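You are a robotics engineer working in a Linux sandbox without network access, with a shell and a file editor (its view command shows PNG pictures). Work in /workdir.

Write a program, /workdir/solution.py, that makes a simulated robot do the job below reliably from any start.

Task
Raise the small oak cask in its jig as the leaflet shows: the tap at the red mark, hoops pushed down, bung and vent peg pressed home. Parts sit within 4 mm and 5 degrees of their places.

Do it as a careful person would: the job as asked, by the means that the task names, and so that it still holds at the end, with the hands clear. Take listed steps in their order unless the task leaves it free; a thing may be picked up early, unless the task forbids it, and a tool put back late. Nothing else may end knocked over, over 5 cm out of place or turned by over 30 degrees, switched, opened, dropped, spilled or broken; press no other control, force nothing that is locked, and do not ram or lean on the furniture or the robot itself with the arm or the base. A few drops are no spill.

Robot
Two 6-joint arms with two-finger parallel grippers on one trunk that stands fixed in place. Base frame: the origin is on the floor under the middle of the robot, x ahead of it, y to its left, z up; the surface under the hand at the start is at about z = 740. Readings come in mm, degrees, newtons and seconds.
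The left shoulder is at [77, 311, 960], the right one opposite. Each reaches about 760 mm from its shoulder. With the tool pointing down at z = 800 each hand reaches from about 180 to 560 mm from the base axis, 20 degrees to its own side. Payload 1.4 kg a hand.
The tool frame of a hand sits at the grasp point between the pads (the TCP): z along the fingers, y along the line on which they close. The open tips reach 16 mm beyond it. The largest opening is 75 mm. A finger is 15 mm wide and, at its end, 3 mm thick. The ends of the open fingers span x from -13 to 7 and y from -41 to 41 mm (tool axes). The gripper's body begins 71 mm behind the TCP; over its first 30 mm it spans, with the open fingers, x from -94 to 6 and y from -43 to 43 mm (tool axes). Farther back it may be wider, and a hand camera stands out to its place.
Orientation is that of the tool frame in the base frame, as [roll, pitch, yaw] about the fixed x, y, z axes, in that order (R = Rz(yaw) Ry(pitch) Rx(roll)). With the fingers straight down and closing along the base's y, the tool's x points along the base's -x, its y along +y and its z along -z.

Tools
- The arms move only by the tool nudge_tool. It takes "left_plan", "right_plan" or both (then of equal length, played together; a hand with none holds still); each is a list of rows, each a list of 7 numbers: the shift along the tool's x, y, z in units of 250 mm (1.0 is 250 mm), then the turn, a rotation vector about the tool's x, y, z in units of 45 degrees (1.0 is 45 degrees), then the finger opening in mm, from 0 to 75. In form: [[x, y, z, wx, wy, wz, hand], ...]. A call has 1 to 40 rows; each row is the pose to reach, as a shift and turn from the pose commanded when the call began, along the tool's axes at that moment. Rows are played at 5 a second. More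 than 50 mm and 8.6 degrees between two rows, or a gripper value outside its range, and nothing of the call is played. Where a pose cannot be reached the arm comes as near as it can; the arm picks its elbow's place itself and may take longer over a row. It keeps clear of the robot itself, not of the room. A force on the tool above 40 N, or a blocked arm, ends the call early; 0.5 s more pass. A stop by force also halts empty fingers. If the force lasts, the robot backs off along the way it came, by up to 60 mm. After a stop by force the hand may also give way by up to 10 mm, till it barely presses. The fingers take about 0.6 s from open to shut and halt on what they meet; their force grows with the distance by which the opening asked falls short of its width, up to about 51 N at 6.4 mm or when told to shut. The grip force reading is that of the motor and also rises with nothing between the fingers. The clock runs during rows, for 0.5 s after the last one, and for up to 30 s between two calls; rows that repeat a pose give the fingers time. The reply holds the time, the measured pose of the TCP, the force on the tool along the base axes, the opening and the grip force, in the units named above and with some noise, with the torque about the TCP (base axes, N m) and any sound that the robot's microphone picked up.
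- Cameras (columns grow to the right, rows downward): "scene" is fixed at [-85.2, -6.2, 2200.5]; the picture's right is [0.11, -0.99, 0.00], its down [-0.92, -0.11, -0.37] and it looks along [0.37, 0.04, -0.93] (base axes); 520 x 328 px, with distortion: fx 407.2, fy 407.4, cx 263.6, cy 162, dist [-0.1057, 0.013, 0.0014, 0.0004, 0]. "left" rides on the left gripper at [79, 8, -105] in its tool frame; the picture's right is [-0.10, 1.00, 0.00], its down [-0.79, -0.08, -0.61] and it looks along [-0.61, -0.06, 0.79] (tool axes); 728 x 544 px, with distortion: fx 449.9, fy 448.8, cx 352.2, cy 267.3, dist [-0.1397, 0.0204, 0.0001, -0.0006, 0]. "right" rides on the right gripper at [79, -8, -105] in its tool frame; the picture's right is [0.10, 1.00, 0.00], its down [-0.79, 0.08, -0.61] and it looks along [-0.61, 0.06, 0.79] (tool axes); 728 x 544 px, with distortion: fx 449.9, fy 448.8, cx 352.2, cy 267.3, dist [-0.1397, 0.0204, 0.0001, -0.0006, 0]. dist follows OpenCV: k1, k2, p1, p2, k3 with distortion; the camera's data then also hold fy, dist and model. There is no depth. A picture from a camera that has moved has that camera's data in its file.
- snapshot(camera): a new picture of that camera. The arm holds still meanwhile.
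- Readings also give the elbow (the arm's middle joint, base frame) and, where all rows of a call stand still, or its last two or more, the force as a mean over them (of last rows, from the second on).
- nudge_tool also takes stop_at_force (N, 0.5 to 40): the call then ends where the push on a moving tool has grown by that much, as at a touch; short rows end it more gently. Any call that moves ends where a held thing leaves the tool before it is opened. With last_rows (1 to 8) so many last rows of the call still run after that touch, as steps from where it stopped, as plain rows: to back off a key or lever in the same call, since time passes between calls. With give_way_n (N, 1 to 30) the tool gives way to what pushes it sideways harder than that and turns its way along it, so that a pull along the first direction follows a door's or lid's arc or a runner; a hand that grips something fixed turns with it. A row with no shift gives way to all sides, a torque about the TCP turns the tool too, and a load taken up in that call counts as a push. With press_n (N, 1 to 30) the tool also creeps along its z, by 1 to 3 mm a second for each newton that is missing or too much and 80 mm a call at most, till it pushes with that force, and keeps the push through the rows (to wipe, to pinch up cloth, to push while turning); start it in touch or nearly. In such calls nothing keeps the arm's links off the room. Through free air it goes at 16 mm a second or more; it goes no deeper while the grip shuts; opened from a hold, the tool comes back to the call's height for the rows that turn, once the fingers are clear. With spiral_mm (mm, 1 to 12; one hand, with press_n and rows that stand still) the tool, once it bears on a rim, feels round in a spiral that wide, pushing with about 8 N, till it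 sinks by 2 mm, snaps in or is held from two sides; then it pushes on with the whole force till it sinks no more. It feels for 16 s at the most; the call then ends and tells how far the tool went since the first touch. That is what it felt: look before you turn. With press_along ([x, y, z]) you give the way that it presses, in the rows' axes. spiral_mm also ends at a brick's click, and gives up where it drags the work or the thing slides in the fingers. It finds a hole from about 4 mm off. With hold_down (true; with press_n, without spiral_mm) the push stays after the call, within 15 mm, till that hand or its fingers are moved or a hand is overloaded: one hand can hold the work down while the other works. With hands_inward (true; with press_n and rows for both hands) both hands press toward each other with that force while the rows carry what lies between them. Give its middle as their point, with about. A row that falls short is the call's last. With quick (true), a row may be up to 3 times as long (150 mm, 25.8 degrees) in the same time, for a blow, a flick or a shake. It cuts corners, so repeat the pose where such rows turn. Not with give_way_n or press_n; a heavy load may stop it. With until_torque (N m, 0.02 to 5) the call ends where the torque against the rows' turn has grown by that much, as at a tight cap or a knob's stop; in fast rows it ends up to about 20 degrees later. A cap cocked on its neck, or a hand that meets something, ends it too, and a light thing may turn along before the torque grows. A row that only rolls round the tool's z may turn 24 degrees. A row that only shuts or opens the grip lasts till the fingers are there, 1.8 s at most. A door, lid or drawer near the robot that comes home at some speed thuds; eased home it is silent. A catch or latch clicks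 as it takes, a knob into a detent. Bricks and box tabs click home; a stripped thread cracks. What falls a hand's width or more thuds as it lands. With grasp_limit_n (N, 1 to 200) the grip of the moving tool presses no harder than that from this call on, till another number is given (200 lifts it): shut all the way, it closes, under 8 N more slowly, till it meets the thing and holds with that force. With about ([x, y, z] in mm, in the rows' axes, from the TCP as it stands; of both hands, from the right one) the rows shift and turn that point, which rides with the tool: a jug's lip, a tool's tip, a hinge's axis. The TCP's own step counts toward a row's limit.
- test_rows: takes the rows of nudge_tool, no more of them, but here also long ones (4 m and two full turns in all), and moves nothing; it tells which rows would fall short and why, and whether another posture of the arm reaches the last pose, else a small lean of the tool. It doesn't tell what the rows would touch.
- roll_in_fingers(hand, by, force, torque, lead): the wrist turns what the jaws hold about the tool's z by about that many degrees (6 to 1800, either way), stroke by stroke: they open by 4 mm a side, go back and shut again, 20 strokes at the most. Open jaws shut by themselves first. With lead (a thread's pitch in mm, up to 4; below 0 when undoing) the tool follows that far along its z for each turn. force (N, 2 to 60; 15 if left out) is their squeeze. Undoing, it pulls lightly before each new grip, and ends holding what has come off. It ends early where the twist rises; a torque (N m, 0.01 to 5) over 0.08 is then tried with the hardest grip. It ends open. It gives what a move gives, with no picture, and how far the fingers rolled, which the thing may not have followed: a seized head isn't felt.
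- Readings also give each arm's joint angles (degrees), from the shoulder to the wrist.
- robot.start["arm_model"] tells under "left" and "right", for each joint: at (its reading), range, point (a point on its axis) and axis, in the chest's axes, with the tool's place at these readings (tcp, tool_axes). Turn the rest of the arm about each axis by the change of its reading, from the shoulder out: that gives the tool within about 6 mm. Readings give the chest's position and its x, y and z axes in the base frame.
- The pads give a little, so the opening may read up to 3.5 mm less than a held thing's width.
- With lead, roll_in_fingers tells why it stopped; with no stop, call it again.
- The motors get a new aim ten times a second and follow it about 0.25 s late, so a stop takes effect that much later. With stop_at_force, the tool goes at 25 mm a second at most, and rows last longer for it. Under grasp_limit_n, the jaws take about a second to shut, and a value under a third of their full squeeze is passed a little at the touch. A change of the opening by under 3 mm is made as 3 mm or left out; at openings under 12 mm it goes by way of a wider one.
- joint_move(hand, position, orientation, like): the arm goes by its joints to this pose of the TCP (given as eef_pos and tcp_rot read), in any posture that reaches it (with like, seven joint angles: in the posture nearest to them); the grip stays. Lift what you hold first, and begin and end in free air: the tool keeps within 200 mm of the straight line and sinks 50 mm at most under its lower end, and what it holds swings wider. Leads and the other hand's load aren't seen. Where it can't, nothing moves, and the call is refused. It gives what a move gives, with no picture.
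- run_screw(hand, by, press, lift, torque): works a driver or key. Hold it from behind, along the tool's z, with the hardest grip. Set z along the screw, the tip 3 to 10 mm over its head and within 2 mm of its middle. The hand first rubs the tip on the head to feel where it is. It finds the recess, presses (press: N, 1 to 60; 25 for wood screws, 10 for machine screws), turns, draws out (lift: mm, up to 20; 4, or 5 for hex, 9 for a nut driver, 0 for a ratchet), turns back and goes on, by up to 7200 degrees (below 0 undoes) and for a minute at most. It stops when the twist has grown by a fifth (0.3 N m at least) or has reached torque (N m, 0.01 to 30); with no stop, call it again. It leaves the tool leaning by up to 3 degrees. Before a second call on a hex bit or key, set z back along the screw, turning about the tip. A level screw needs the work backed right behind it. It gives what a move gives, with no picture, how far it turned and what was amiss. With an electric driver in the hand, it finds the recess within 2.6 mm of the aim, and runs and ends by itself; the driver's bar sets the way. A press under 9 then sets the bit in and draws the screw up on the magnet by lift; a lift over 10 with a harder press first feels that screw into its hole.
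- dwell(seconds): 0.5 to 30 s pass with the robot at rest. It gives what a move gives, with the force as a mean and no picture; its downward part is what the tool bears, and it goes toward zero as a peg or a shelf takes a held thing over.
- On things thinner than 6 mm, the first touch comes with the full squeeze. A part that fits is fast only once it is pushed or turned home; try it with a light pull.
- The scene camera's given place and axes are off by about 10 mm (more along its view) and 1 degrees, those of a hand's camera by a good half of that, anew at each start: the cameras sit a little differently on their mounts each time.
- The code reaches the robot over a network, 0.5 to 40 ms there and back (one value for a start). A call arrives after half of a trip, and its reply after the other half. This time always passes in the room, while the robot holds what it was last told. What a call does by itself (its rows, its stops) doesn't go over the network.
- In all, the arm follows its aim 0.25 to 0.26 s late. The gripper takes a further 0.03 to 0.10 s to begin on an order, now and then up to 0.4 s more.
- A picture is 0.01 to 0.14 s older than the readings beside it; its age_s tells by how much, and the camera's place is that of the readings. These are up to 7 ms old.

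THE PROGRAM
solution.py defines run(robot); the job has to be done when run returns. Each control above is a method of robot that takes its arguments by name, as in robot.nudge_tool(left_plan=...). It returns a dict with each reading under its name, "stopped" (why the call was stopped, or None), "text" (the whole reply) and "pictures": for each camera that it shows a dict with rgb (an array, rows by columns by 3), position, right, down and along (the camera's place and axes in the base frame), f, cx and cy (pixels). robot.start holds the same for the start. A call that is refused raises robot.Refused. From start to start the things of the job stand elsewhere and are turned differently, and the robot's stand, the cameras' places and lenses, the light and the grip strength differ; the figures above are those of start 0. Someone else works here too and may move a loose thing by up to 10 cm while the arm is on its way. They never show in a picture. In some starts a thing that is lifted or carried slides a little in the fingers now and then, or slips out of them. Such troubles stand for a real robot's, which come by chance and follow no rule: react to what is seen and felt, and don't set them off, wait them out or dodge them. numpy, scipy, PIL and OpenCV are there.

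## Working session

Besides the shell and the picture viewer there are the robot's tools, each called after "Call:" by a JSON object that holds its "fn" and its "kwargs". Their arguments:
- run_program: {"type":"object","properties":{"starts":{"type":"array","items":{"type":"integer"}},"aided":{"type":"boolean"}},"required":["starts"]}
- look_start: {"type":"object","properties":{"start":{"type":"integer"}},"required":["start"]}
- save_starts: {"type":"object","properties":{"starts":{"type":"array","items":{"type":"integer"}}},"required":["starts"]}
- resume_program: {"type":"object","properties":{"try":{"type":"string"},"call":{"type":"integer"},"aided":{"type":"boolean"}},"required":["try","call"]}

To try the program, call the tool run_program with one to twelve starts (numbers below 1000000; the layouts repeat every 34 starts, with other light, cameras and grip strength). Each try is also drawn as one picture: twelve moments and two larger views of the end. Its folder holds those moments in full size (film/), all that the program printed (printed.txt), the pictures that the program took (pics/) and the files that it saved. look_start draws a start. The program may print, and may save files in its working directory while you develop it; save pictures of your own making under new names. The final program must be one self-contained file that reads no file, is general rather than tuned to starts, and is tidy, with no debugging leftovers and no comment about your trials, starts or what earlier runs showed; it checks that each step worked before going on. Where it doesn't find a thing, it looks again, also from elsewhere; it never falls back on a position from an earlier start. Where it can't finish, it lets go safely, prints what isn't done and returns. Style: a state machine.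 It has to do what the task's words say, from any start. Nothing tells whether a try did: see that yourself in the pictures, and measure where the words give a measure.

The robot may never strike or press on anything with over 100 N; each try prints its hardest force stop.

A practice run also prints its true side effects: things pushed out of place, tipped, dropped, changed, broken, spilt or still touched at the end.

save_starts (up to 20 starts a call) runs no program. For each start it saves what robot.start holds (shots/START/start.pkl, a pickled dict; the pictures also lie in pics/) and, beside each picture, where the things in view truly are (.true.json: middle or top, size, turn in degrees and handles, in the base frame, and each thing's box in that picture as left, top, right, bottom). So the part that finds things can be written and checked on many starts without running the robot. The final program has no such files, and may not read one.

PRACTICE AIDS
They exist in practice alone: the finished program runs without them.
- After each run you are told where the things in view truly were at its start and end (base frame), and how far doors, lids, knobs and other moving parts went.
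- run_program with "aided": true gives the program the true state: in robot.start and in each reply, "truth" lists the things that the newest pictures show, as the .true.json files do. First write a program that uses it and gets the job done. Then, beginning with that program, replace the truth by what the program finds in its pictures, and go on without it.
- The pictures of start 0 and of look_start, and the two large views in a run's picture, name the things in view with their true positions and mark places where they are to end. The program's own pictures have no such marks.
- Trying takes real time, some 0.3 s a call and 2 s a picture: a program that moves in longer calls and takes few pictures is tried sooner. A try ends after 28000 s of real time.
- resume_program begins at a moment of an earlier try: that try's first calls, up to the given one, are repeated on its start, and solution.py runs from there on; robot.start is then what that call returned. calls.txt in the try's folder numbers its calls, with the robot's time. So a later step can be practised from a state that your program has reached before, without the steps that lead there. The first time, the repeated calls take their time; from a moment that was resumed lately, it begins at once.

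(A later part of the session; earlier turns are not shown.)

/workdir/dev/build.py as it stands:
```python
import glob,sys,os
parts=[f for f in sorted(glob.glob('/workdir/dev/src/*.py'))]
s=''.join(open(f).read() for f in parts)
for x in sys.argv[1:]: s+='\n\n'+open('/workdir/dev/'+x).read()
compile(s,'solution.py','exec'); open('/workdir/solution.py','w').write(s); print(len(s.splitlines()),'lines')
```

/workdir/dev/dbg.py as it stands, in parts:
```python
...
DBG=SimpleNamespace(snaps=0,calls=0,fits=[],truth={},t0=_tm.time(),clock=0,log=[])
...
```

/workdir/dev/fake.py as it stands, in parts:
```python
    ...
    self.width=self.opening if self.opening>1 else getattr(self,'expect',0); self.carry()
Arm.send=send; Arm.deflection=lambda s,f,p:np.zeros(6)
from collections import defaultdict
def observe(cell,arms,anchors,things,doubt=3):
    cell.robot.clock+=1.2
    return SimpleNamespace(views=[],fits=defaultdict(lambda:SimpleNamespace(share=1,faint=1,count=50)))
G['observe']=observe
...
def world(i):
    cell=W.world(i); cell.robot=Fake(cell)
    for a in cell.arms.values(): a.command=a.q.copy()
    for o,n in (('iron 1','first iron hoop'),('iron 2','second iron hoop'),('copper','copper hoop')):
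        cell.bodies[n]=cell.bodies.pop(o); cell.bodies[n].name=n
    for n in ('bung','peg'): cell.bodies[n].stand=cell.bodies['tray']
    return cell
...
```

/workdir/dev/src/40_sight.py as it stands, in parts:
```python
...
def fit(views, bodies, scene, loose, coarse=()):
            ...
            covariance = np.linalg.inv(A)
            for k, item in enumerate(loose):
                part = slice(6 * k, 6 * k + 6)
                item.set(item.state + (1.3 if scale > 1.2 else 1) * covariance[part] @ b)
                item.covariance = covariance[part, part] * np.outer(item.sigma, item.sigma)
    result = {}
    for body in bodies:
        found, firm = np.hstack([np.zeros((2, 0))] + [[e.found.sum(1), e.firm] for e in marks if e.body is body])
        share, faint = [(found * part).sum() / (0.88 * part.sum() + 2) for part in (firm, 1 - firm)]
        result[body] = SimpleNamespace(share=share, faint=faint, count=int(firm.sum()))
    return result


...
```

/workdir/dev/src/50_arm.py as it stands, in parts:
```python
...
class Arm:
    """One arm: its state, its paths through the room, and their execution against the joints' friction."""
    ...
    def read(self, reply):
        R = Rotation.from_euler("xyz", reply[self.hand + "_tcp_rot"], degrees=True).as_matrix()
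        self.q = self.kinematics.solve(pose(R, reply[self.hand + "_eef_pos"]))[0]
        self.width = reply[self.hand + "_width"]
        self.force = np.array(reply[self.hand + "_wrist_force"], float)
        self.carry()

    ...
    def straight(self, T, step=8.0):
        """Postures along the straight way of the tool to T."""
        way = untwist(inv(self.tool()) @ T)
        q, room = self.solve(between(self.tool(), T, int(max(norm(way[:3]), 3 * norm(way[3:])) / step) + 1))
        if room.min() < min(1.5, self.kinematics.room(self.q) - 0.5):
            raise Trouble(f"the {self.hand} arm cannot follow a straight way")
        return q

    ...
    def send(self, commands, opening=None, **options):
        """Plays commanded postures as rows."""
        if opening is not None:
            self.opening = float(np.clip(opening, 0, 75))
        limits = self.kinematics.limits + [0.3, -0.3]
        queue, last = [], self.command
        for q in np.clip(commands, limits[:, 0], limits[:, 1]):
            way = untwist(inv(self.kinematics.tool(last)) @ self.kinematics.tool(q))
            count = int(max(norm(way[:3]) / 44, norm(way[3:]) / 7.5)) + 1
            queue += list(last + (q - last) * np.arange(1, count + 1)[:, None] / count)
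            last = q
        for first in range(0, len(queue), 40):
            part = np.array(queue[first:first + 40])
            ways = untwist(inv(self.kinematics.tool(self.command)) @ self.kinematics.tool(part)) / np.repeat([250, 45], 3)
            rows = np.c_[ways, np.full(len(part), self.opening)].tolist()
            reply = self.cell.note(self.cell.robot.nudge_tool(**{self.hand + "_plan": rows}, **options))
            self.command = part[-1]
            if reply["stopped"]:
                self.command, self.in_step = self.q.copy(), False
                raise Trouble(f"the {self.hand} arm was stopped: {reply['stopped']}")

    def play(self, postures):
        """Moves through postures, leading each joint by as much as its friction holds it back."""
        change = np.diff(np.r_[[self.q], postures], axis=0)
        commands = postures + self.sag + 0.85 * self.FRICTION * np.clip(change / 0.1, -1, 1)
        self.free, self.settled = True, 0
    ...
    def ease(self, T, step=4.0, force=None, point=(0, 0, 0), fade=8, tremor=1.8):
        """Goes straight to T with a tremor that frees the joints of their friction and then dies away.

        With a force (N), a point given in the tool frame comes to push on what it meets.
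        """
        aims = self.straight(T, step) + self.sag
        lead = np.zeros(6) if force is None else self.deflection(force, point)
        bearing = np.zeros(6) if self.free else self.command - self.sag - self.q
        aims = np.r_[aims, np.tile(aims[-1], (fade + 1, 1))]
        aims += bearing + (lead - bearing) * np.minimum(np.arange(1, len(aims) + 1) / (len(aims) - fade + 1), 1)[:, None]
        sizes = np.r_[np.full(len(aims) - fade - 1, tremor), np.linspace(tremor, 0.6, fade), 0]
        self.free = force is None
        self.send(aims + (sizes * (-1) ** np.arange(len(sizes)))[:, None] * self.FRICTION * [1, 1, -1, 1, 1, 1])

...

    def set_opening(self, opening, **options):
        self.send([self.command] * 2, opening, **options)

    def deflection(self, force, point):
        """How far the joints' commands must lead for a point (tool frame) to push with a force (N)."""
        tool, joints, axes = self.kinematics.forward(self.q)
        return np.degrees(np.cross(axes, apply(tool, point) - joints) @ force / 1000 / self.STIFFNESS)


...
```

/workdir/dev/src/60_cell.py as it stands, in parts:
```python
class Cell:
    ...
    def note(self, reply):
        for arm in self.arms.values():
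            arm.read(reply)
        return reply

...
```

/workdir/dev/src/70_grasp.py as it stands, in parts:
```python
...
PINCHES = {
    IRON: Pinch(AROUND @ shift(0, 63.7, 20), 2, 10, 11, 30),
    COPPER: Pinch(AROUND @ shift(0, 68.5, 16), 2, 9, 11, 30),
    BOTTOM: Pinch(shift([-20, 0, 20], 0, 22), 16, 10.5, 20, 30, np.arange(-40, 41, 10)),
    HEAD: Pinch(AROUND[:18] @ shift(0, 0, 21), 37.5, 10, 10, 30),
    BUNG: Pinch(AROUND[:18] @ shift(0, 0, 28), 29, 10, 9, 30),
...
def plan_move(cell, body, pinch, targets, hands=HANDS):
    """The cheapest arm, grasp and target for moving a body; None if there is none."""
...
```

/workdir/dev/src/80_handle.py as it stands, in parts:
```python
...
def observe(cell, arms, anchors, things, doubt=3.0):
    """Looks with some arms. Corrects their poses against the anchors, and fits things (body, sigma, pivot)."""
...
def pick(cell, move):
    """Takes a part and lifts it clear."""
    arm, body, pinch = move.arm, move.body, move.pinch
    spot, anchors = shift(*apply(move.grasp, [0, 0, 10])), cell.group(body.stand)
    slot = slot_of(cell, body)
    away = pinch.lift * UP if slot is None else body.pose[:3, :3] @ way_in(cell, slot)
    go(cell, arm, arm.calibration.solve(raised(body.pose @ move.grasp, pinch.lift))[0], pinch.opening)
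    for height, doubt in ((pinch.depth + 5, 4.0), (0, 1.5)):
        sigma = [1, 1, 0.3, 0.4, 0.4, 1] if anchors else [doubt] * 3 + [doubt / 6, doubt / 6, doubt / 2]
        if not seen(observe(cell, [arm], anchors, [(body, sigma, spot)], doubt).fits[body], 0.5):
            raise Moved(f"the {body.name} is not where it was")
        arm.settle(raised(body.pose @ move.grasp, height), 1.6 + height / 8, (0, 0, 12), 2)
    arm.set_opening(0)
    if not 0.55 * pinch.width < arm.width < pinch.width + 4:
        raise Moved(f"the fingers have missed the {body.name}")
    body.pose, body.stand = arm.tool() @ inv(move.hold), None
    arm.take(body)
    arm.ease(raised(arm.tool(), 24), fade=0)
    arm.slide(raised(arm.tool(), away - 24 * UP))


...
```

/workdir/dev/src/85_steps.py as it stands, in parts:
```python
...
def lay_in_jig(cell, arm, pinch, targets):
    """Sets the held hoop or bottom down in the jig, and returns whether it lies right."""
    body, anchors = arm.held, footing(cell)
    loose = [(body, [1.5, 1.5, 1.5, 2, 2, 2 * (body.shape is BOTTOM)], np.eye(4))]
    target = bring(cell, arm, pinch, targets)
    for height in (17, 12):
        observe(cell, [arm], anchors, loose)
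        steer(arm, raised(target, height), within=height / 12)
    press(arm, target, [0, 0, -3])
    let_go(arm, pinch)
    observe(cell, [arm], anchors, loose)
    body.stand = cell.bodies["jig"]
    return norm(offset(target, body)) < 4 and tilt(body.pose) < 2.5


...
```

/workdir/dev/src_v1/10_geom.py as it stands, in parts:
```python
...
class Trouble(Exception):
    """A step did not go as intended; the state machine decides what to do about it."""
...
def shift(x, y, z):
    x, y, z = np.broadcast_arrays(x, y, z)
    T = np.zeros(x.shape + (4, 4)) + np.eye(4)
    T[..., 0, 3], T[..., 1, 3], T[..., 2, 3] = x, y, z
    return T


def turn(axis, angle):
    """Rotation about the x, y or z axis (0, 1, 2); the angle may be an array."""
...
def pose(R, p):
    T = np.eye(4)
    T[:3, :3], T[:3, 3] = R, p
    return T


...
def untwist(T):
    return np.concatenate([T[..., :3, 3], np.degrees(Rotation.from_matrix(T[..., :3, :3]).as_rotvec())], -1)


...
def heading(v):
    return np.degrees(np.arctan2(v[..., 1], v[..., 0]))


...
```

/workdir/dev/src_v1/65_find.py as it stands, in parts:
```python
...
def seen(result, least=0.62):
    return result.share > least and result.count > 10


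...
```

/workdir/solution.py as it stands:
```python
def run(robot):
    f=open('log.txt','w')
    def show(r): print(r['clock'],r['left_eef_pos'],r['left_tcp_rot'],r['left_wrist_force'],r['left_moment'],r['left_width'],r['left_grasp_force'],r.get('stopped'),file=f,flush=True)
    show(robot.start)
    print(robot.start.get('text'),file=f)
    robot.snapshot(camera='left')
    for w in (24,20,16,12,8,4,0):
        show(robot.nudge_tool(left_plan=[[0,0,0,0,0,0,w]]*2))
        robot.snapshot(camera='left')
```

```bash
cd /workdir/dev; python - <<'E'
import re
def sub(f,a,b):
    s=open(f).read(); assert s.count(a)==1,(f,a,s.count(a)); open(f,'w').write(s.replace(a,b))
sub('src/50_arm.py','''        aims = self.straight(T, step) + self.sag
        lead = np.zeros(6) if force is None else self.deflection(force, point)
        bearing = np.zeros(6) if self.free else self.command - self.sag - self.q
        aims = np.r_[aims, np.tile(aims[-1], (fade + 1, 1))]
        aims += bearing + (lead - bearing) * np.minimum(np.arange(1, len(aims) + 1) / (len(aims) - fade + 1), 1)[:, None]
        sizes = np.r_[np.full(len(aims) - fade - 1, tremor), np.linspace(tremor, 0.6, fade), 0]
''','''        aims = self.straight(T, step) + self.sag
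        if not self.free:
            aims += np.linspace(1, 0, len(aims) + 1)[1:, None] * (self.command - self.sag - self.q)
        if force is not None:
            aims = np.r_[aims, aims[-1] + np.linspace(0, 1, 4)[1:, None] * self.deflection(force, point)]
        aims = np.r_[aims, np.tile(aims[-1], (fade + 1, 1))]
        sizes = np.r_[np.full(len(aims) - fade - 1, tremor), np.linspace(tremor, 0.6, fade), 0]
''')
sub('src/50_arm.py','''    def set_opening(self, opening, **options):
        self.send([self.command] * 2, opening, **options)
''','''    def set_opening(self, opening):
        self.send([self.command] * 2, opening)

    def shut(self, width):
        """Closes the fingers in small steps on a thing of about that width."""
        rows = [[0.0] * 6 + [max(float(w), 0.0)] for w in (*np.arange(self.opening - 4.5, width - 5, -4.5), 0, 0)]
        self.opening = 0.0
        self.nudge(rows)
''')
sub('src/50_arm.py','''            rows = np.c_[ways, np.full(len(part), self.opening)].tolist()
            reply = self.cell.note(self.cell.robot.nudge_tool(**{self.hand + "_plan": rows}, **options))
            self.command = part[-1]
            if reply["stopped"]:
                self.command, self.in_step = self.q.copy(), False
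                raise Trouble(f"the {self.hand} arm was stopped: {reply['stopped']}")
''','''            self.command = part[-1]
            self.nudge(np.c_[ways, np.full(len(part), self.opening)].tolist(), **options)

    def nudge(self, rows, **options):
        reply = self.cell.note(self.cell.robot.nudge_tool(**{self.hand + "_plan": rows}, **options))
        if reply["stopped"]:
            self.command, self.in_step = self.q.copy(), False
            raise Trouble(f"the {self.hand} arm was stopped: {reply['stopped']}")
''')
sub('src/80_handle.py','arm.set_opening(0)','arm.shut(pinch.width)')
sub('src/80_handle.py','''if not seen(observe(cell, [arm], anchors, [(body, sigma, spot)], doubt).fits[body], 0.5):''','''if observe(cell, [arm], anchors, [(body, sigma, spot)], doubt).fits[body].overall < 0.42:''')
sub('src/40_sight.py','''        share, faint = [(found * part).sum() / (0.88 * part.sum() + 2) for part in (firm, 1 - firm)]
        result[body] = SimpleNamespace(share=share, faint=faint, count=int(firm.sum()))''','''        share, faint, overall = [(found * part).sum() / (0.88 * part.sum() + 2) for part in (firm, 1 - firm, 1 + 0 * firm)]
        result[body] = SimpleNamespace(share=share, faint=faint, overall=overall, count=int(firm.sum()))''')
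sub('src/70_grasp.py','np.arange(-40, 41, 10)','np.arange(-60, 61, 10)')
sub('src/85_steps.py','[1.5, 1.5, 1.5, 2, 2, 2 * (body.shape is BOTTOM)]','[2.5, 2.5, 1.5, 2, 2, 2 * (body.shape is BOTTOM)]')
E
cat >> dbg.py <<'E'
_ease=Arm.ease
def _e(s,T,step=4.0,force=None,point=(0,0,0),fade=8,tremor=1.8):
    _ease(s,T,step,force,point,fade,tremor)
    if fade>=8 and force is None: DBG.log.append(('sag',s.hand,s.q.copy(),s.command-s.q,s.held and s.held.name,s.held and s.grip.copy(),s.force.copy()))
Arm.ease=_e
E
sed -i 's/SimpleNamespace(share=1,faint=1,count=50)/SimpleNamespace(share=1,faint=1,overall=1,count=50)/' fake.py
cat >> fake.py <<'E'
E
python - <<'E'
s=open('/workdir/dev/fake.py').read()
s=s.replace("Arm.send=send;","Arm.shut=lambda s,w:s.send([s.command]*5,0)\nArm.send=send;")
open('/workdir/dev/fake.py','w').write(s)
E
cat > t11.py <<'E'
from fake import *
for i in range(34):
    cell=world(i); B=cell.bodies; J=B['jig'].pose; B['first iron hoop'].pose=J@shift(0,0,15); out=[]
    b=B['bottom']; p0=b.pose.copy()
    for dx in (0,15,30):
        b.pose=shift(dx,0,0)@p0
        m=plan_move(cell,b,PINCHES[BOTTOM],J@shift(0,0,29)@turn(2,[90,-90]))
        out.append('--' if m is None else '%s lean %d skew %d (%.1f)'%(m.arm.hand[0],np.degrees(np.arccos(-m.grasp[2,2])).round(),untwist(m.grasp@inv(m.hold))[5].round(),m.cost))
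    print(i,J[:2,3].round(),p0[:2,3].round(),round(heading(p0[:,0])),out)
E
python t11.py
```

```text
0 [506.  95.] [641.  84.] -83 ['l lean 45 skew 20 (4.1)', 'l lean 45 skew 30 (4.4)', 'l lean 50 skew 30 (4.8)']
1 [484.  92.] [657.  61.] -71 ['l lean 45 skew 20 (4.0)', 'l lean 45 skew 30 (4.5)', 'l lean 45 skew 30 (5.2)']
2 [534.  90.] [705. 111.] -88 ['l lean 50 skew 50 (6.4)', '--', '--']
3 [485.  85.] [654.  70.] -86 ['l lean 45 skew 30 (4.5)', 'l lean 50 skew 30 (4.9)', 'l lean 45 skew 50 (6.1)']
4 [527. 135.] [711.  91.] -86 ['--', '--', '--']
5 [479.  65.] [655. 110.] -91 ['l lean 50 skew 30 (4.7)', 'l lean 50 skew 40 (5.2)', 'l lean 50 skew 40 (5.5)']
6 [540.  88.] [687.  49.] -90 ['--', '--', '--']
7 [460.  95.] [639.  74.] -105 ['r lean 50 skew -30 (5.0)', 'r lean 50 skew -40 (6.1)', '--']
8 [593.  77.] [742.  24.] -89 ['--', '--', '--']
9 [508.  82.] [640.  76.] -71 ['l lean 40 skew 20 (3.6)', 'l lean 45 skew 20 (3.9)', 'l lean 45 skew 20 (4.3)']
10 [473. 126.] [637.  83.] -86 ['l lean 40 skew 30 (4.9)', 'l lean 40 skew 40 (5.6)', 'l lean 40 skew 50 (7.1)']
11 [484.  68.] [653.  78.] -94 ['l lean 50 skew 30 (5.0)', 'l lean 50 skew 40 (5.4)', 'l lean 50 skew 50 (6.1)']
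12 [485.  85.] [634.  43.] -88 ['l lean 45 skew 30 (4.3)', 'l lean 45 skew 30 (4.7)', 'l lean 45 skew 40 (5.3)']
13 [480.  84.] [638.  22.] -95 ['l lean 45 skew 40 (5.0)', 'r lean 50 skew -40 (5.4)', 'r lean 50 skew -50 (6.4)']
14 [523.  59.] [646.  72.] -91 ['l lean 45 skew 30 (4.7)', 'l lean 50 skew 30 (5.1)', 'l lean 50 skew 40 (5.5)']
15 [544.  56.] [687.  94.] -76 ['l lean 50 skew 30 (4.9)', 'l lean 50 skew 30 (5.5)', 'l lean 50 skew 40 (6.4)']
16 [488. 124.] [649.  58.] -89 ['r lean 50 skew -50 (6.6)', '--', '--']
17 [536. 158.] [695. 138.] -98 ['--', '--', '--']
18 [546.  65.] [701.  63.] -91 ['--', '--', '--']
19 [484.  98.] [656. 133.] -96 ['l lean 45 skew 40 (5.0)', 'l lean 50 skew 40 (5.4)', 'l lean 50 skew 50 (6.1)']
20 [533.  66.] [691.  66.] -100 ['--', '--', '--']
21 [550. 167.] [704.  79.] -100 ['--', '--', '--']
22 [473.  74.] [640. 120.] -99 ['l lean 50 skew 30 (4.8)', 'l lean 45 skew 40 (5.2)', 'l lean 50 skew 40 (5.6)']
23 [536.  92.] [686.  88.] -76 ['l lean 50 skew 30 (4.9)', 'l lean 50 skew 30 (5.5)', '--']
24 [463.  96.] [655.  82.] -95 ['l lean 45 skew 40 (5.3)', 'l lean 50 skew 40 (5.6)', '--']
25 [512.  72.] [657.  30.] -93 ['l lean 45 skew 40 (5.8)', 'r lean 50 skew -50 (7.0)', '--']
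26 [478. 106.] [635. 125.] -95 ['l lean 45 skew 30 (4.4)', 'l lean 50 skew 30 (4.8)', 'l lean 50 skew 40 (5.2)']
27 [544. 125.] [694.  46.] -95 ['--', '--', '--']
28 [503. 119.] [644. 140.] -88 ['l lean 40 skew 30 (4.3)', 'l lean 45 skew 30 (4.6)', 'l lean 50 skew 30 (5.1)']
29 [500.  86.] [635.  77.] -84 ['l lean 45 skew 20 (4.0)', 'l lean 45 skew 30 (4.4)', 'l lean 50 skew 30 (4.8)']
30 [509. 133.] [645. 100.] -86 ['l lean 45 skew 30 (4.3)', 'l lean 45 skew 30 (4.6)', 'l lean 45 skew 40 (5.2)']
31 [503.  88.] [636.  59.] -82 ['l lean 45 skew 20 (4.0)', 'l lean 45 skew 30 (4.4)', 'l lean 45 skew 30 (4.9)']
32 [479.  83.] [649.  46.] -104 ['r lean 50 skew -30 (4.9)', 'r lean 50 skew -40 (5.8)', '--']
33 [497. 113.] [638.  59.] -74 ['l lean 40 skew 20 (4.2)', 'l lean 45 skew 20 (4.3)', '--']
```

```bash
cd /workdir/dev; python build.py dbg.py exp6.py
```

```text
1905 lines
```

Call:
{"fn": "run_program", "kwargs": {"starts": [0,5,9,14], "aided": true}}

```text
start 0: the program ran to its end; ended at 235 s after 100 calls; force stops 0; side effects: none; picture: runs/019_start0/film.png
truly, at the start (base frame, mm): tap stave middle [304.0, -11.0, 821.0], turned -73.0 degrees; oak stave middle [332.0, -57.0, 821.0], turned -73.0 degrees; oak stave middle [347.0, -106.0, 821.0], turned -73.0 degrees; oak stave middle [361.0, -156.0, 821.0], turned -73.0 degrees; oak stave middle [376.0, -206.0, 821.0], turned -73.0 degrees; oak stave middle [452.0, 502.0, 821.0], turned -110.0 degrees; oak stave middle [434.0, 454.0, 821.0], turned -110.0 degrees; oak stave middle [417.0, 404.0, 821.0], turned -110.0 degrees; oak stave middle [398.0, 356.0, 821.0], turned -110.0 degrees; oak stave middle [379.0, 307.0, 821.0], turned -110.0 degrees; iron hoop middle [601.0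, 271.0, 750.0], turned -75.0 degrees; iron hoop middle [625.0, 475.0, 750.0], turned -108.0 degrees; copper hoop middle [702.0, -276.0, 748.0], turned -114.0 degrees; cask bottom middle [641.0, 84.0, 751.0], turned -83.0 degrees; cask head middle [581.0, -72.0, 750.0], turned -94.0 degrees; rubber bung middle [505.0, -397.0, 761.0], turned -121.0 degrees
truly, at the end (base frame, mm): tap stave middle [304.0, -11.0, 821.0], turned -73.0 degrees; oak stave middle [332.0, -57.0, 821.0], turned -73.0 degrees; oak stave middle [347.0, -106.0, 821.0], turned -73.0 degrees; oak stave middle [361.0, -156.0, 821.0], turned -73.0 degrees; oak stave middle [376.0, -206.0, 821.0], turned -73.0 degrees; oak stave middle [452.0, 502.0, 821.0], turned -110.0 degrees; oak stave middle [434.0, 454.0, 821.0], turned -110.0 degrees; oak stave middle [417.0, 404.0, 821.0], turned -110.0 degrees; oak stave middle [398.0, 356.0, 821.0], turned -110.0 degrees; iron hoop middle [489.0, 90.0, 765.0], turned -101.0 degrees; iron hoop middle [625.0, 475.0, 750.0], turned -108.0 degrees; copper hoop middle [702.0, -276.0, 748.0], turned -114.0 degrees; cask bottom middle [650.0, 82.0, 751.0], turned -70.0 degrees; cask head middle [581.0, -72.0, 750.0], turned -94.0 degrees; rubber bung middle [505.0, -397.0, 761.0], turned -121.0 degrees; vent peg middle [547.0, -423.0, 766.0], turned -121.0 degrees
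CRASH Trouble('the left arm was stopped: stopped in row 10 (left hand): the held thing left the tool; the commanded pose is now the measured one')

start 5: the program ran to its end; ended at 1019 s after 468 calls; force stops 0; side effects: stave is still touched; picture: runs/019_start5/film.png
truly, at the start (base frame, mm): tap stave middle [394.0, -88.0, 821.0], turned -104.0 degrees; oak stave middle [395.0, -142.0, 821.0], turned -104.0 degrees; oak stave middle [382.0, -192.0, 821.0], turned -104.0 degrees; oak stave middle [369.0, -243.0, 821.0], turned -104.0 degrees; oak stave middle [356.0, -293.0, 821.0], turned -104.0 degrees; oak stave middle [461.0, 501.0, 821.0], turned -115.0 degrees; oak stave middle [439.0, 453.0, 821.0], turned -115.0 degrees; oak stave middle [418.0, 406.0, 821.0], turned -115.0 degrees; oak stave middle [395.0, 359.0, 821.0], turned -115.0 degrees; oak stave middle [372.0, 312.0, 821.0], turned -115.0 degrees; iron hoop middle [634.0, 276.0, 750.0], turned -106.0 degrees; iron hoop middle [646.0, 491.0, 750.0], turned -82.0 degrees; copper hoop middle [649.0, -265.0, 748.0], turned -98.0 degrees; cask bottom middle [655.0, 110.0, 751.0], turned -91.0 degrees; cask head middle [567.0, -63.0, 750.0], turned -120.0 degrees; rubber bung middle [383.0, -389.0, 761.0], turned -125.0 degrees
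truly, at the end (base frame, mm): tap stave middle [415.0, 94.0, 830.0], turned -94.0 degrees; oak stave middle [439.0, 55.0, 830.0], turned -56.0 degrees; oak stave middle [511.0, 26.0, 830.0], turned 18.0 degrees; oak stave middle [544.0, 52.0, 830.0], turned 55.0 degrees; oak stave middle [470.0, 25.0, 830.0], turned -18.0 degrees; oak stave middle [460.0, 501.0, 821.0], turned -117.0 degrees; oak stave middle [542.0, 143.0, 858.0], turned 127.0 degrees; oak stave middle [413.0, 408.0, 821.0], turned -117.0 degrees; oak stave middle [391.0, 361.0, 821.0], turned -117.0 degrees; oak stave middle [556.0, 88.0, 830.0], turned 90.0 degrees; iron hoop middle [490.0, 89.0, 765.0], turned -134.0 degrees; iron hoop middle [646.0, 491.0, 750.0], turned -82.0 degrees; copper hoop middle [649.0, -265.0, 748.0], turned -98.0 degrees; cask bottom middle [490.0, 90.0, 780.0], turned -90.0 degrees; cask head middle [567.0, -63.0, 750.0], turned -120.0 degrees; stave holder middle [385.0, -192.0, 753.0], turned -104.0 degrees
CRASH Trouble('the second rack stave 1 has not gone into the groove')

start 9: the program ran to its end; ended at 236 s after 99 calls; force stops 0; side effects: none; picture: runs/019_start9/film.png
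truly, at the start (base frame, mm): tap stave middle [472.0, -117.0, 821.0], turned -102.0 degrees; oak stave middle [475.0, -170.0, 821.0], turned -102.0 degrees; oak stave middle [464.0, -221.0, 821.0], turned -102.0 degrees; oak stave middle [454.0, -272.0, 821.0], turned -102.0 degrees; oak stave middle [443.0, -323.0, 821.0], turned -102.0 degrees; oak stave middle [438.0, 466.0, 821.0], turned -95.0 degrees; oak stave middle [433.0, 414.0, 821.0], turned -95.0 degrees; oak stave middle [430.0, 362.0, 821.0], turned -95.0 degrees; oak stave middle [425.0, 310.0, 821.0], turned -95.0 degrees; oak stave middle [420.0, 259.0, 821.0], turned -95.0 degrees; iron hoop middle [616.0, 297.0, 750.0], turned -118.0 degrees; iron hoop middle [633.0, 496.0, 750.0], turned -56.0 degrees; copper hoop middle [716.0, -269.0, 748.0], turned -99.0 degrees; cask bottom middle [640.0, 76.0, 751.0], turned -71.0 degrees; cask head middle [638.0, -88.0, 750.0], turned -77.0 degrees; rubber bung middle [569.0, -423.0, 761.0], turned -86.0 degrees
truly, at the end (base frame, mm): tap stave middle [472.0, -117.0, 821.0], turned -102.0 degrees; oak stave middle [475.0, -170.0, 821.0], turned -102.0 degrees; oak stave middle [464.0, -221.0, 821.0], turned -102.0 degrees; oak stave middle [454.0, -272.0, 821.0], turned -102.0 degrees; oak stave middle [443.0, -323.0, 821.0], turned -102.0 degrees; oak stave middle [438.0, 466.0, 821.0], turned -95.0 degrees; oak stave middle [433.0, 414.0, 821.0], turned -95.0 degrees; oak stave middle [430.0, 362.0, 821.0], turned -95.0 degrees; iron hoop middle [490.0, 90.0, 765.0], turned -152.0 degrees; iron hoop middle [633.0, 496.0, 750.0], turned -56.0 degrees; copper hoop middle [716.0, -269.0, 748.0], turned -99.0 degrees; cask bottom middle [644.0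, 77.0, 751.0], turned -68.0 degrees; cask head middle [638.0, -88.0, 750.0], turned -77.0 degrees; rubber bung middle [569.0, -423.0, 761.0], turned -86.0 degrees; vent peg middle [618.0, -419.0, 766.0], turned -86.0 degrees; leaflet middle [838.0, 71.0, 873.0], turned -90.0 degrees
CRASH Moved('the fingers have missed the bottom')

start 14: the program ran to its end; ended at 476 s after 213 calls; force stops 0; side effects: none; picture: runs/019_start14/film.png
truly, at the start (base frame, mm): tap stave middle [350.0, -60.0, 821.0], turned -76.0 degrees; oak stave middle [376.0, -107.0, 821.0], turned -76.0 degrees; oak stave middle [389.0, -157.0, 821.0], turned -76.0 degrees; oak stave middle [402.0, -208.0, 821.0], turned -76.0 degrees; oak stave middle [415.0, -258.0, 821.0], turned -76.0 degrees; oak stave middle [399.0, 483.0, 821.0], turned -67.0 degrees; oak stave middle [419.0, 435.0, 821.0], turned -67.0 degrees; oak stave middle [441.0, 387.0, 821.0], turned -67.0 degrees; oak stave middle [460.0, 339.0, 821.0], turned -67.0 degrees; oak stave middle [480.0, 291.0, 821.0], turned -67.0 degrees; iron hoop middle [635.0, 286.0, 750.0], turned -78.0 degrees; iron hoop middle [690.0, 451.0, 750.0], turned -89.0 degrees; copper hoop middle [575.0, -271.0, 748.0], turned -80.0 degrees; cask bottom middle [646.0, 72.0, 751.0], turned -91.0 degrees; cask head middle [592.0, -75.0, 750.0], turned -64.0 degrees; rubber bung middle [355.0, -424.0, 761.0], turned -90.0 degrees
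truly, at the end (base frame, mm): tap stave middle [413.0, 90.0, 830.0], turned -88.0 degrees; oak stave middle [376.0, -107.0, 821.0], turned -76.0 degrees; oak stave middle [389.0, -157.0, 821.0], turned -76.0 degrees; oak stave middle [402.0, -208.0, 821.0], turned -76.0 degrees; oak stave middle [414.0, -259.0, 821.0], turned -76.0 degrees; oak stave middle [435.0, 385.0, 821.0], turned -69.0 degrees; oak stave middle [453.0, 336.0, 821.0], turned -69.0 degrees; oak stave middle [471.0, 287.0, 821.0], turned -69.0 degrees; iron hoop middle [489.0, 90.0, 765.0], turned -123.0 degrees; iron hoop middle [690.0, 451.0, 750.0], turned -89.0 degrees; copper hoop middle [575.0, -271.0, 748.0], turned -80.0 degrees; cask bottom middle [490.0, 90.0, 780.0], turned -90.0 degrees; cask head middle [592.0, -75.0, 750.0], turned -64.0 degrees; rubber bung middle [355.0, -424.0, 761.0], turned -90.0 degrees; vent peg middle [405.0, -423.0, 766.0], turned -90.0 degrees; stave holder middle [394.0, -156.0, 753.0], turned -76.0 degrees
CRASH Trouble('the right arm was stopped: stopped in row 8 (right hand): the held thing left the tool; the commanded pose is now the measured one')
```

```bash
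cd /workdir/runs; for s in 0 5 9 14; do echo == $s; grep -v 'fit#\|^    \|^  File' 019_start$s/log.txt | tail -n +23 | grep "MOVE\|TRUTH\|TROUBLE\|LAID\|REPLY\|run_path\|Error" | cut -c1-330; done
```

```text
== 0
[89 205s 17s] LAID first iron hoop True
[100 234s 17s] REPLY nudge_tool stopped in row 10 (left hand): the held thing left the tool; the commanded pose is now the measured one ["left joints allow a turn about the tool's z of: [90.0, -150.0]", 'stopped in row 10 (left hand): the held thing left the tool; the commanded pose is now the measured one']
<run_path>.Trouble: the left arm was stopped: stopped in row 10 (left hand): the held thing left the tool; the commanded pose is now the measured one
== 5
[89 202s 16s] LAID first iron hoop True
[120 261s 18s] LAID bottom True
[121 262s 19s] MOVE first rack stave 0 None -> 0 left 0 lean 30.00
[154 335s 24s] TRUTH {'name': 'tap stave', 'centre': [409.0, 90.0, 828.0], 'size': [43.0, 44.0, 150.0], 'yaw': -90.0, 'tilt': 5, 'foot_top_z': [752.0, 905.0]} mine [409.1  85.6 830.1]
[155 337s 26s] MOVE second rack stave 4 None -> 5 left 0 lean 20.00
[195 421s 30s] TRUTH {'name': 'oak stave', 'centre': [556.0, 92.0, 830.0], 'size': [43.0, 17.0, 150.0], 'yaw': 91.0, 'tilt': 4, 'foot_top_z': [754.0, 905.0]} mine [541.9  84.7 830.7]
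[196 422s 32s] MOVE first rack stave 3 None -> 2 right 0 lean 20.00
[230 506s 36s] TRUTH {'name': 'oak stave', 'centre': [469.0, 26.0, 830.0], 'size': [43.0, 17.0, 150.0], 'yaw': -19.0, 'tilt': 5, 'foot_top_z': [754.0, 905.0]} mine [455.2  20.8 831.2]
[231 508s 38s] MOVE first rack stave 3 2 -> 4 right 0 lean 40.00
[271 592s 44s] TRUTH {'name': 'oak stave', 'centre': [544.0, 53.0, 830.0], 'size': [43.0, 17.0, 150.0], 'yaw': 56.0, 'tilt': 4, 'foot_top_z': [754.0, 905.0]} mine [529.9  51.5 832.5]
[272 593s 46s] MOVE first rack stave 2 None -> 3 left 0 lean 45.00
[312 683s 52s] TRUTH {'name': 'oak stave', 'centre': [509.0, 26.0, 830.0], 'size': [43.0, 17.0, 150.0], 'yaw': 17.0, 'tilt': 4, 'foot_top_z': [754.0, 905.0]} mine [496.6  23.3 828. ]
[313 684s 53s] MOVE first rack stave 4 None -> 2 right 0 lean 20.00
[347 768s 58s] TRUTH {'name': 'oak stave', 'centre': [469.0, 27.0, 830.0], 'size': [43.0, 17.0, 150.0], 'yaw': -19.0, 'tilt': 4, 'foot_top_z': [754.0, 905.0]} mine [454.5  19.8 832.3]
[348 769s 60s] MOVE first rack stave 1 None -> 1 left 0 lean 40.00
[399 881s 66s] TRUTH {'name': 'oak stave', 'centre': [438.0, 55.0, 830.0], 'size': [43.0, 17.0, 150.0], 'yaw': -56.0, 'tilt': 1, 'foot_top_z': [755.0, 905.0]} mine [422.3  50.9 830.9]
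[400 882s 67s] MOVE second rack stave 1 None -> 6 left 0 lean 25.00
[428 948s 72s] TROUBLE the second rack stave 1 has not gone into the groove
[443 974s 74s] TROUBLE the second rack stave 1 has not gone into the groove
[468 1018s 78s] TROUBLE the second rack stave 1 has not gone into the groove
<run_path>.Trouble: the second rack stave 1 has not gone into the groove
== 9
[89 212s 18s] LAID first iron hoop True
<run_path>.Moved: the fingers have missed the bottom
== 14
[133 304s 25s] LAID first iron hoop True
[164 362s 26s] LAID bottom True
[165 364s 28s] MOVE first rack stave 0 None -> 0 left 0 lean 20.00
[202 442s 34s] TRUTH {'name': 'tap stave', 'centre': [413.0, 90.0, 830.0], 'size': [43.0, 44.0, 150.0], 'yaw': -88.0, 'tilt': 1, 'foot_top_z': [754.0, 905.0]} mine [423.7  85.2 831. ]
[203 444s 36s] MOVE first rack stave 4 None -> 3 right 0 lean 35.00
[213 476s 37s] REPLY nudge_tool stopped in row 8 (right hand): the held thing left the tool; the commanded pose is now the measured one ["right joints allow a turn about the tool's z of: [20.0, -220.0]", 'stopped in row 8 (right hand): the held thing left the tool; the commanded pose is now the measured one']
<run_path>.Trouble: the right arm was stopped: stopped in row 8 (right hand): the held thing left the tool; the commanded pose is now the measured one
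```

```bash
cd /workdir/runs; for s in 0 9; do echo == $s; grep -v '^    \|^  File' 019_start$s/log.txt | tail -n 6 | cut -c1-330; done; echo; grep -v '^    \|^  File' 019_start14/log.txt | tail -n +23 | cut -c1-250
```

```text
== 0
[90 206s 17s] CKPT first iron hoop
[93 213s 17s]  fit#55 observe ['093_left'] bottom 0.95/0.79/50 [ 0.7  2.1  3.8 -0.1 -0.   0.6]
[97 221s 17s]  fit#56 observe ['097_left'] bottom 0.95/0.86/52 [-1.2  0.5  0.2  0.  -0.1  0.2]
[100 234s 17s] REPLY nudge_tool stopped in row 10 (left hand): the held thing left the tool; the commanded pose is now the measured one ["left joints allow a turn about the tool's z of: [90.0, -150.0]", 'stopped in row 10 (left hand): the held thing left the tool; the commanded pose is now the measured one']
Traceback (most recent call last):
<run_path>.Trouble: the left arm was stopped: stopped in row 10 (left hand): the held thing left the tool; the commanded pose is now the measured one
== 9
[89 212s 18s] LAID first iron hoop True
[90 213s 18s] CKPT first iron hoop
[93 222s 18s]  fit#56 observe ['093_left'] bottom 0.95/0.87/48 [-0.8  3.7  2.4  0.3 -0.   0.3]
[96 226s 18s]  fit#57 observe ['096_left'] bottom 0.93/0.82/50 [ 0.5 -1.1  0.6 -0.1  0.1  0.2]
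Traceback (most recent call last):
<run_path>.Moved: the fingers have missed the bottom

[109 254s 24s]  fit#62 observe ['109_left'] first iron hoop 0.95/0.88/92 [-0.5 -0.2  1.2  0.1 -0.1  0. ]
[112 258s 24s]  fit#63 observe ['112_left'] first iron hoop 0.95/0.85/90 [0.  0.7 0.3 0.  0.  0.2]
[116 273s 24s]   picked first iron hoop left w 3.10 q [   3.4   59.3   50.3   69.6    8.4 -103.5]
[119 278s 24s]  fit#64 observe ['119_left'] jig 0.93/0.76/43 [-0.1  1.2 -1.4 -0.   0.1  0.1]
[119 278s 24s]  fit#65 observe ['119_left'] jig 0.95/0.82/40 first iron hoop 0.82/0.84/75 [-2.7  6.9 -3.4 -0.8  1.9  0. ] [-0.  -0.   0.1 -0.   0.  -0. ]
[122 287s 24s]   steer [-1.6 -0.3 -1.8] sag [0.06, -0.21, -0.56, -0.06, 0.44, 0.23]
[124 288s 24s]  fit#66 observe ['124_left'] jig 0.93/0.83/31 [-0.3 -0.7  0.3 -0.1  0.  -0. ]
[124 288s 24s]  fit#67 observe ['124_left'] jig 0.93/0.83/30 first iron hoop 0.84/0.77/74 [ 0.   0.3 -0.3 -0.1 -0.1  0. ] [-0. -0.  0.  0.  0.  0.]
[126 293s 24s]   steer [-0.7 -0.2 -0.9] sag [0.06, -0.23, -0.62, -0.04, 0.49, 0.25]
[127 297s 24s]   press [0, 0, -3] -> [-1.1  0.9 -1.1] [-0.1  0.2  0.2] F [1.7 0.9 0.3] w 3.10
[133 304s 25s]  fit#68 observe ['133_left'] jig 0.98/0.79/91 [ 0.4 -0.1  0.1  0.1 -0.  -0. ]
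[133 304s 25s]  fit#69 observe ['133_left'] jig 0.98/0.81/92 first iron hoop 0.67/0.86/69 [-0.1 -1.4  0.4 -0.1 -0.2  0. ] [-0.  0.  0. -0.  0.  0.]
[133 304s 25s]   offset first iron hoop [-0.5 -0.2 -0.2] [-0.1 -0.1  0. ]
[133 304s 25s] LAID first iron hoop True
[134 305s 25s] CKPT first iron hoop
[137 313s 25s]  fit#70 observe ['137_left'] bottom 0.95/0.85/51 [-3.3  5.5  2.6  0.1 -0.2  0.5]
[140 318s 25s]  fit#71 observe ['140_left'] bottom 0.95/0.85/49 [-1.4  0.1  0.   0.  -0.  -0. ]
[144 327s 25s]   picked bottom left w 15.20 q [-12.9  66.4  42.7  32.8  34.1  39.2]
[146 328s 25s]  fit#72 observe ['146_left'] bottom 0.93/0.77/40 [-5.2  0.   0.5  0.2 -0.1  0.2]
[149 334s 26s]  fit#73 observe ['149_left'] jig 0.97/0.80/69 first iron hoop 0.86/0.74/32 [-0.1  1.3 -2.6  0.3  0.2 -0.1]
[149 334s 26s]  fit#74 observe ['149_left'] jig 0.97/0.80/69 first iron hoop 0.86/0.75/31 bottom 0.93/0.87/40 [ 0.   0.1 -0.   0.  -0.  -0.3] [-0.   0.  -0.   0.  -0.   0.1]
[152 342s 26s]   steer [-0.  -4.2 -0.7] sag [-0.0, -0.1, -0.47, 0.96, 0.5, -0.46]
[154 343s 26s]  fit#75 observe ['154_left'] jig 0.96/0.81/63 first iron hoop 0.89/0.71/26 [ 0.8  0.7 -0.1 -0.   0.   0.2]
[154 343s 26s]  fit#76 observe ['154_left'] jig 0.96/0.79/64 first iron hoop 0.89/0.71/26 bottom 0.89/0.83/43 [-0.1  0.2  0.1  0.2  0.1 -0.3] [-0.  -0.  -0.   0.  -0.  -0.1]
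[157 352s 26s]   steer [ 0.3 -1.3  1.3] sag [-0.02, -0.04, -0.39, 1.13, 0.59, -0.63]
[158 356s 26s]   press [0, 0, -3] -> [ 1.   0.1 -0.5] [0.3 0.  0.2] F [-0.7 -1.1  1.9] w 14.90
[164 362s 26s]  fit#77 observe ['164_left'] jig 0.96/0.78/55 first iron hoop 0.85/0.86/37 [-0.5  0.  -0.  -0.2  0.1 -0.1]
[164 362s 26s]  fit#78 observe ['164_left'] jig 0.96/0.78/55 first iron hoop 0.85/0.86/38 bottom 0.93/0.86/32 [-0.8  0.2 -0.4 -0.3 -0.   0.1] [ 0.  0. -0.  0.  0. -0.]
[164 362s 26s]   offset bottom [ 0.2 -0.   0.1] [0.  0.2 0.3]
[164 362s 26s] LAID bottom True
[165 364s 26s] CKPT bottom
[165 364s 28s] MOVE first rack stave 0 None -> 0 left 0 lean 20.00
[168 372s 29s]  fit#79 observe ['168_left'] first rack 0.94/0.00/35 first rack stave 0 0.77/0.70/16 first rack stave 1 0.67/0.77/5 first rack stave 2 0.21/0.83/5 first rack stave 3 0.70/0.77/5 first rack stave 4 0.79/0.61/8 [ 6.8  6.2 -3.1 -0.2 -0.8 
[168 372s 29s]  fit#80 observe ['168_left'] first rack 0.95/0.00/35 first rack stave 0 0.79/0.66/19 first rack stave 1 0.69/0.72/5 first rack stave 2 0.13/0.82/5 first rack stave 3 0.58/0.75/5 first rack stave 4 0.82/0.61/10 [ 0.4 -0.2 -0.1 -0.1  0.6
[172 380s 30s]  fit#81 observe ['172_left'] first rack 0.95/0.00/34 first rack stave 0 0.76/0.64/11 first rack stave 1 0.68/0.66/5 first rack stave 2 0.67/0.70/5 first rack stave 3 0.47/0.77/2 first rack stave 4 0.86/0.66/13 [-0.9 -0.8 -0.2  0.  -0. 
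[172 380s 30s]  fit#82 observe ['172_left'] first rack 0.95/0.00/34 first rack stave 0 0.76/0.65/11 first rack stave 1 0.69/0.66/5 first rack stave 2 0.67/0.70/5 first rack stave 3 0.62/0.76/4 first rack stave 4 0.86/0.67/13 [ 0.1 -0.4 -0.1 -0.1  0. 
[177 393s 30s]   picked first rack stave 0 left w 7.80 q [-49.5  36.3  54.9  70.1   7.   28.2]
[180 411s 31s]   watch from [-229.8  -53.8   87.9]
[182 412s 31s]  fit#83 observe ['182_right'] jig 0.99/0.88/104 first iron hoop 0.78/0.80/38 bottom 0.91/0.85/24 [-0.6 -0.1 -1.1  0.1  0.1 -0.2]
[182 412s 32s]  fit#84 observe ['182_right'] jig 0.99/0.89/104 first iron hoop 0.81/0.80/33 bottom 0.91/0.85/22 first rack stave 0 0.94/0.00/66 [ 6.2  1.7 -1.8  0.1 -0.4 -3.4] [ 0.2 -0.  -0.1  0.   0.   0. ]
[182 412s 32s]   offset first rack stave 0 [13.5 -1.2 27.1] [-0.2 -1.  -2.9]
[185 416s 32s]  fit#85 observe ['185_right'] jig 0.98/0.87/104 first iron hoop 0.82/0.83/32 bottom 0.92/0.85/24 [-0.   0.1 -0.  -0.   0.1  0. ]
[185 416s 32s]  fit#86 observe ['185_right'] jig 0.98/0.87/104 first iron hoop 0.84/0.83/37 bottom 0.92/0.85/24 first rack stave 0 0.93/0.50/74 [-1.4 -0.5  2.7  0.1  0.1  0.2] [ 0.1 -0.  -0.1  0.  -0.   0. ]
[185 416s 32s]   offset first rack stave 0 [ 6.7 -2.6 27.4] [-0.1 -0.6  0.5]
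[188 420s 32s]  fit#87 observe ['188_right'] jig 0.99/0.89/104 first iron hoop 0.76/0.84/30 bottom 0.92/0.85/25 [ 0.  -0.2  0.3  0.  -0.   0. ]
[188 420s 32s]  fit#88 observe ['188_right'] jig 0.99/0.89/104 first iron hoop 0.74/0.84/31 bottom 0.91/0.85/24 first rack stave 0 0.94/0.65/63 [-0.4 -0.9 -0.1  0.1  0.1  0.2] [-0. -0.  0.  0. -0.  0.]
[188 420s 32s]   offset first rack stave 0 [ 7.3 -2.  24.2] [-0.1 -0.4  0.3]
[191 424s 33s]  fit#89 observe ['191_right'] jig 0.98/0.88/104 first iron hoop 0.76/0.82/30 bottom 0.92/0.85/24 [-0.1 -0.   0.1 -0.   0.  -0.1]
[191 424s 33s]  fit#90 observe ['191_right'] jig 0.99/0.89/103 first iron hoop 0.76/0.82/30 bottom 0.91/0.85/24 first rack stave 0 0.97/0.50/77 [-0.2  0.1 -0.3  0.1 -0.4 -0. ] [ 0.  0. -0. -0. -0.  0.]
[191 424s 33s]   offset first rack stave 0 [ 8.3 -1.1 23.3] [-0.1 -1.   0.3]
[192 427s 33s]   press [0, 0, -1] -> [1.8 0.2 2.1] [-0.  -0.2  0.3] F [-2.4  0.7  3.3] w 7.80
[193 430s 33s]   press [-1, 0, -1] -> [ 0.6 -2.1 -1.8] [-0.2 -0.1  0.2] F [0.5 0.  0. ] w 7.80
[194 434s 33s]   press [0, 0, -4] -> [ 2.6 -1.2  0.6] [-0.1 -0.1  0.1] F [0.6 0.1 1.1] w 7.80
[196 435s 33s]  fit#91 observe ['196_right'] jig 0.98/0.89/103 first iron hoop 0.72/0.75/30 bottom 0.91/0.84/24 [-0.1  0.5 -0.2  0.  -0.   0.1]
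[196 435s 33s]  fit#92 observe ['196_right'] jig 0.98/0.90/103 first iron hoop 0.72/0.75/30 bottom 0.92/0.84/25 first rack stave 0 0.95/0.68/58 [-0.8  0.4  1.   0.1 -0.1  0.4] [ 0.1 -0.  -0.1 -0.   0.   0. ]
[196 435s 33s]   offset first rack stave 0 [ 2.  -0.7  1.5] [ 0.  -0.2  0.4]
[202 442s 33s]  fit#93 observe ['202_right'] jig 0.98/0.90/102 first iron hoop 0.77/0.78/33 bottom 0.91/0.84/25 [ 0.  -0.1  0.1 -0.  -0.   0. ]
[202 442s 34s]  fit#94 observe ['202_right'] jig 0.98/0.90/102 first iron hoop 0.76/0.78/31 bottom 0.91/0.84/25 first rack stave 0 0.93/0.51/59 [ 1.7 -0.  -1.3  0.2  0.6  0.3] [ 0.1 -0.  -0.1  0.  -0.   0. ]
[202 442s 34s]   offset first rack stave 0 [ 2.6 -0.5  1. ] [0.2 0.5 0.7]
[202 442s 34s] TRUTH {'name': 'tap stave', 'centre': [413.0, 90.0, 830.0], 'size': [43.0, 44.0, 150.0], 'yaw': -88.0, 'tilt': 1, 'foot_top_z': [754.0, 905.0]} mine [423.7  85.2 831. ]
[203 444s 34s] CKPT stave
[203 444s 36s] MOVE first rack stave 4 None -> 3 right 0 lean 35.00
[207 459s 37s]  fit#95 observe ['207_right'] first rack stave 4 0.79/0.70/20 [ 6.7  7.3 -2.2 -0.4 -0.2  0.4]
[207 459s 37s]  fit#96 observe ['207_right'] first rack stave 4 0.75/0.69/19 [-0.1  0.7  0.2 -0.2 -0.3 -0.4] [-0.1  0.9  1.2 -0.2  0.2  0.1]
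[210 463s 37s]  fit#97 observe ['210_right'] first rack stave 4 0.82/0.64/20 [-0.  -1.  -0.1  0.   0.   0.1]
[210 463s 37s]  fit#98 observe ['210_right'] first rack stave 4 0.82/0.62/21 [ 0.   0.2  0.2 -0.1 -0.2  0.3] [-0.  -0.1  0.1 -0.1  0.1 -0. ]
[213 476s 37s] REPLY nudge_tool stopped in row 8 (right hand): the held thing left the tool; the commanded pose is now the measured one ["right joints allow a turn about the tool's z of: [20.0, -220.0]", 'stopped in row 8 (right hand): the held thing
Traceback (most recent call last):
<run_path>.Trouble: the right arm was stopped: stopped in row 8 (right hand): the held thing left the tool; the commanded pose is now the measured one
```

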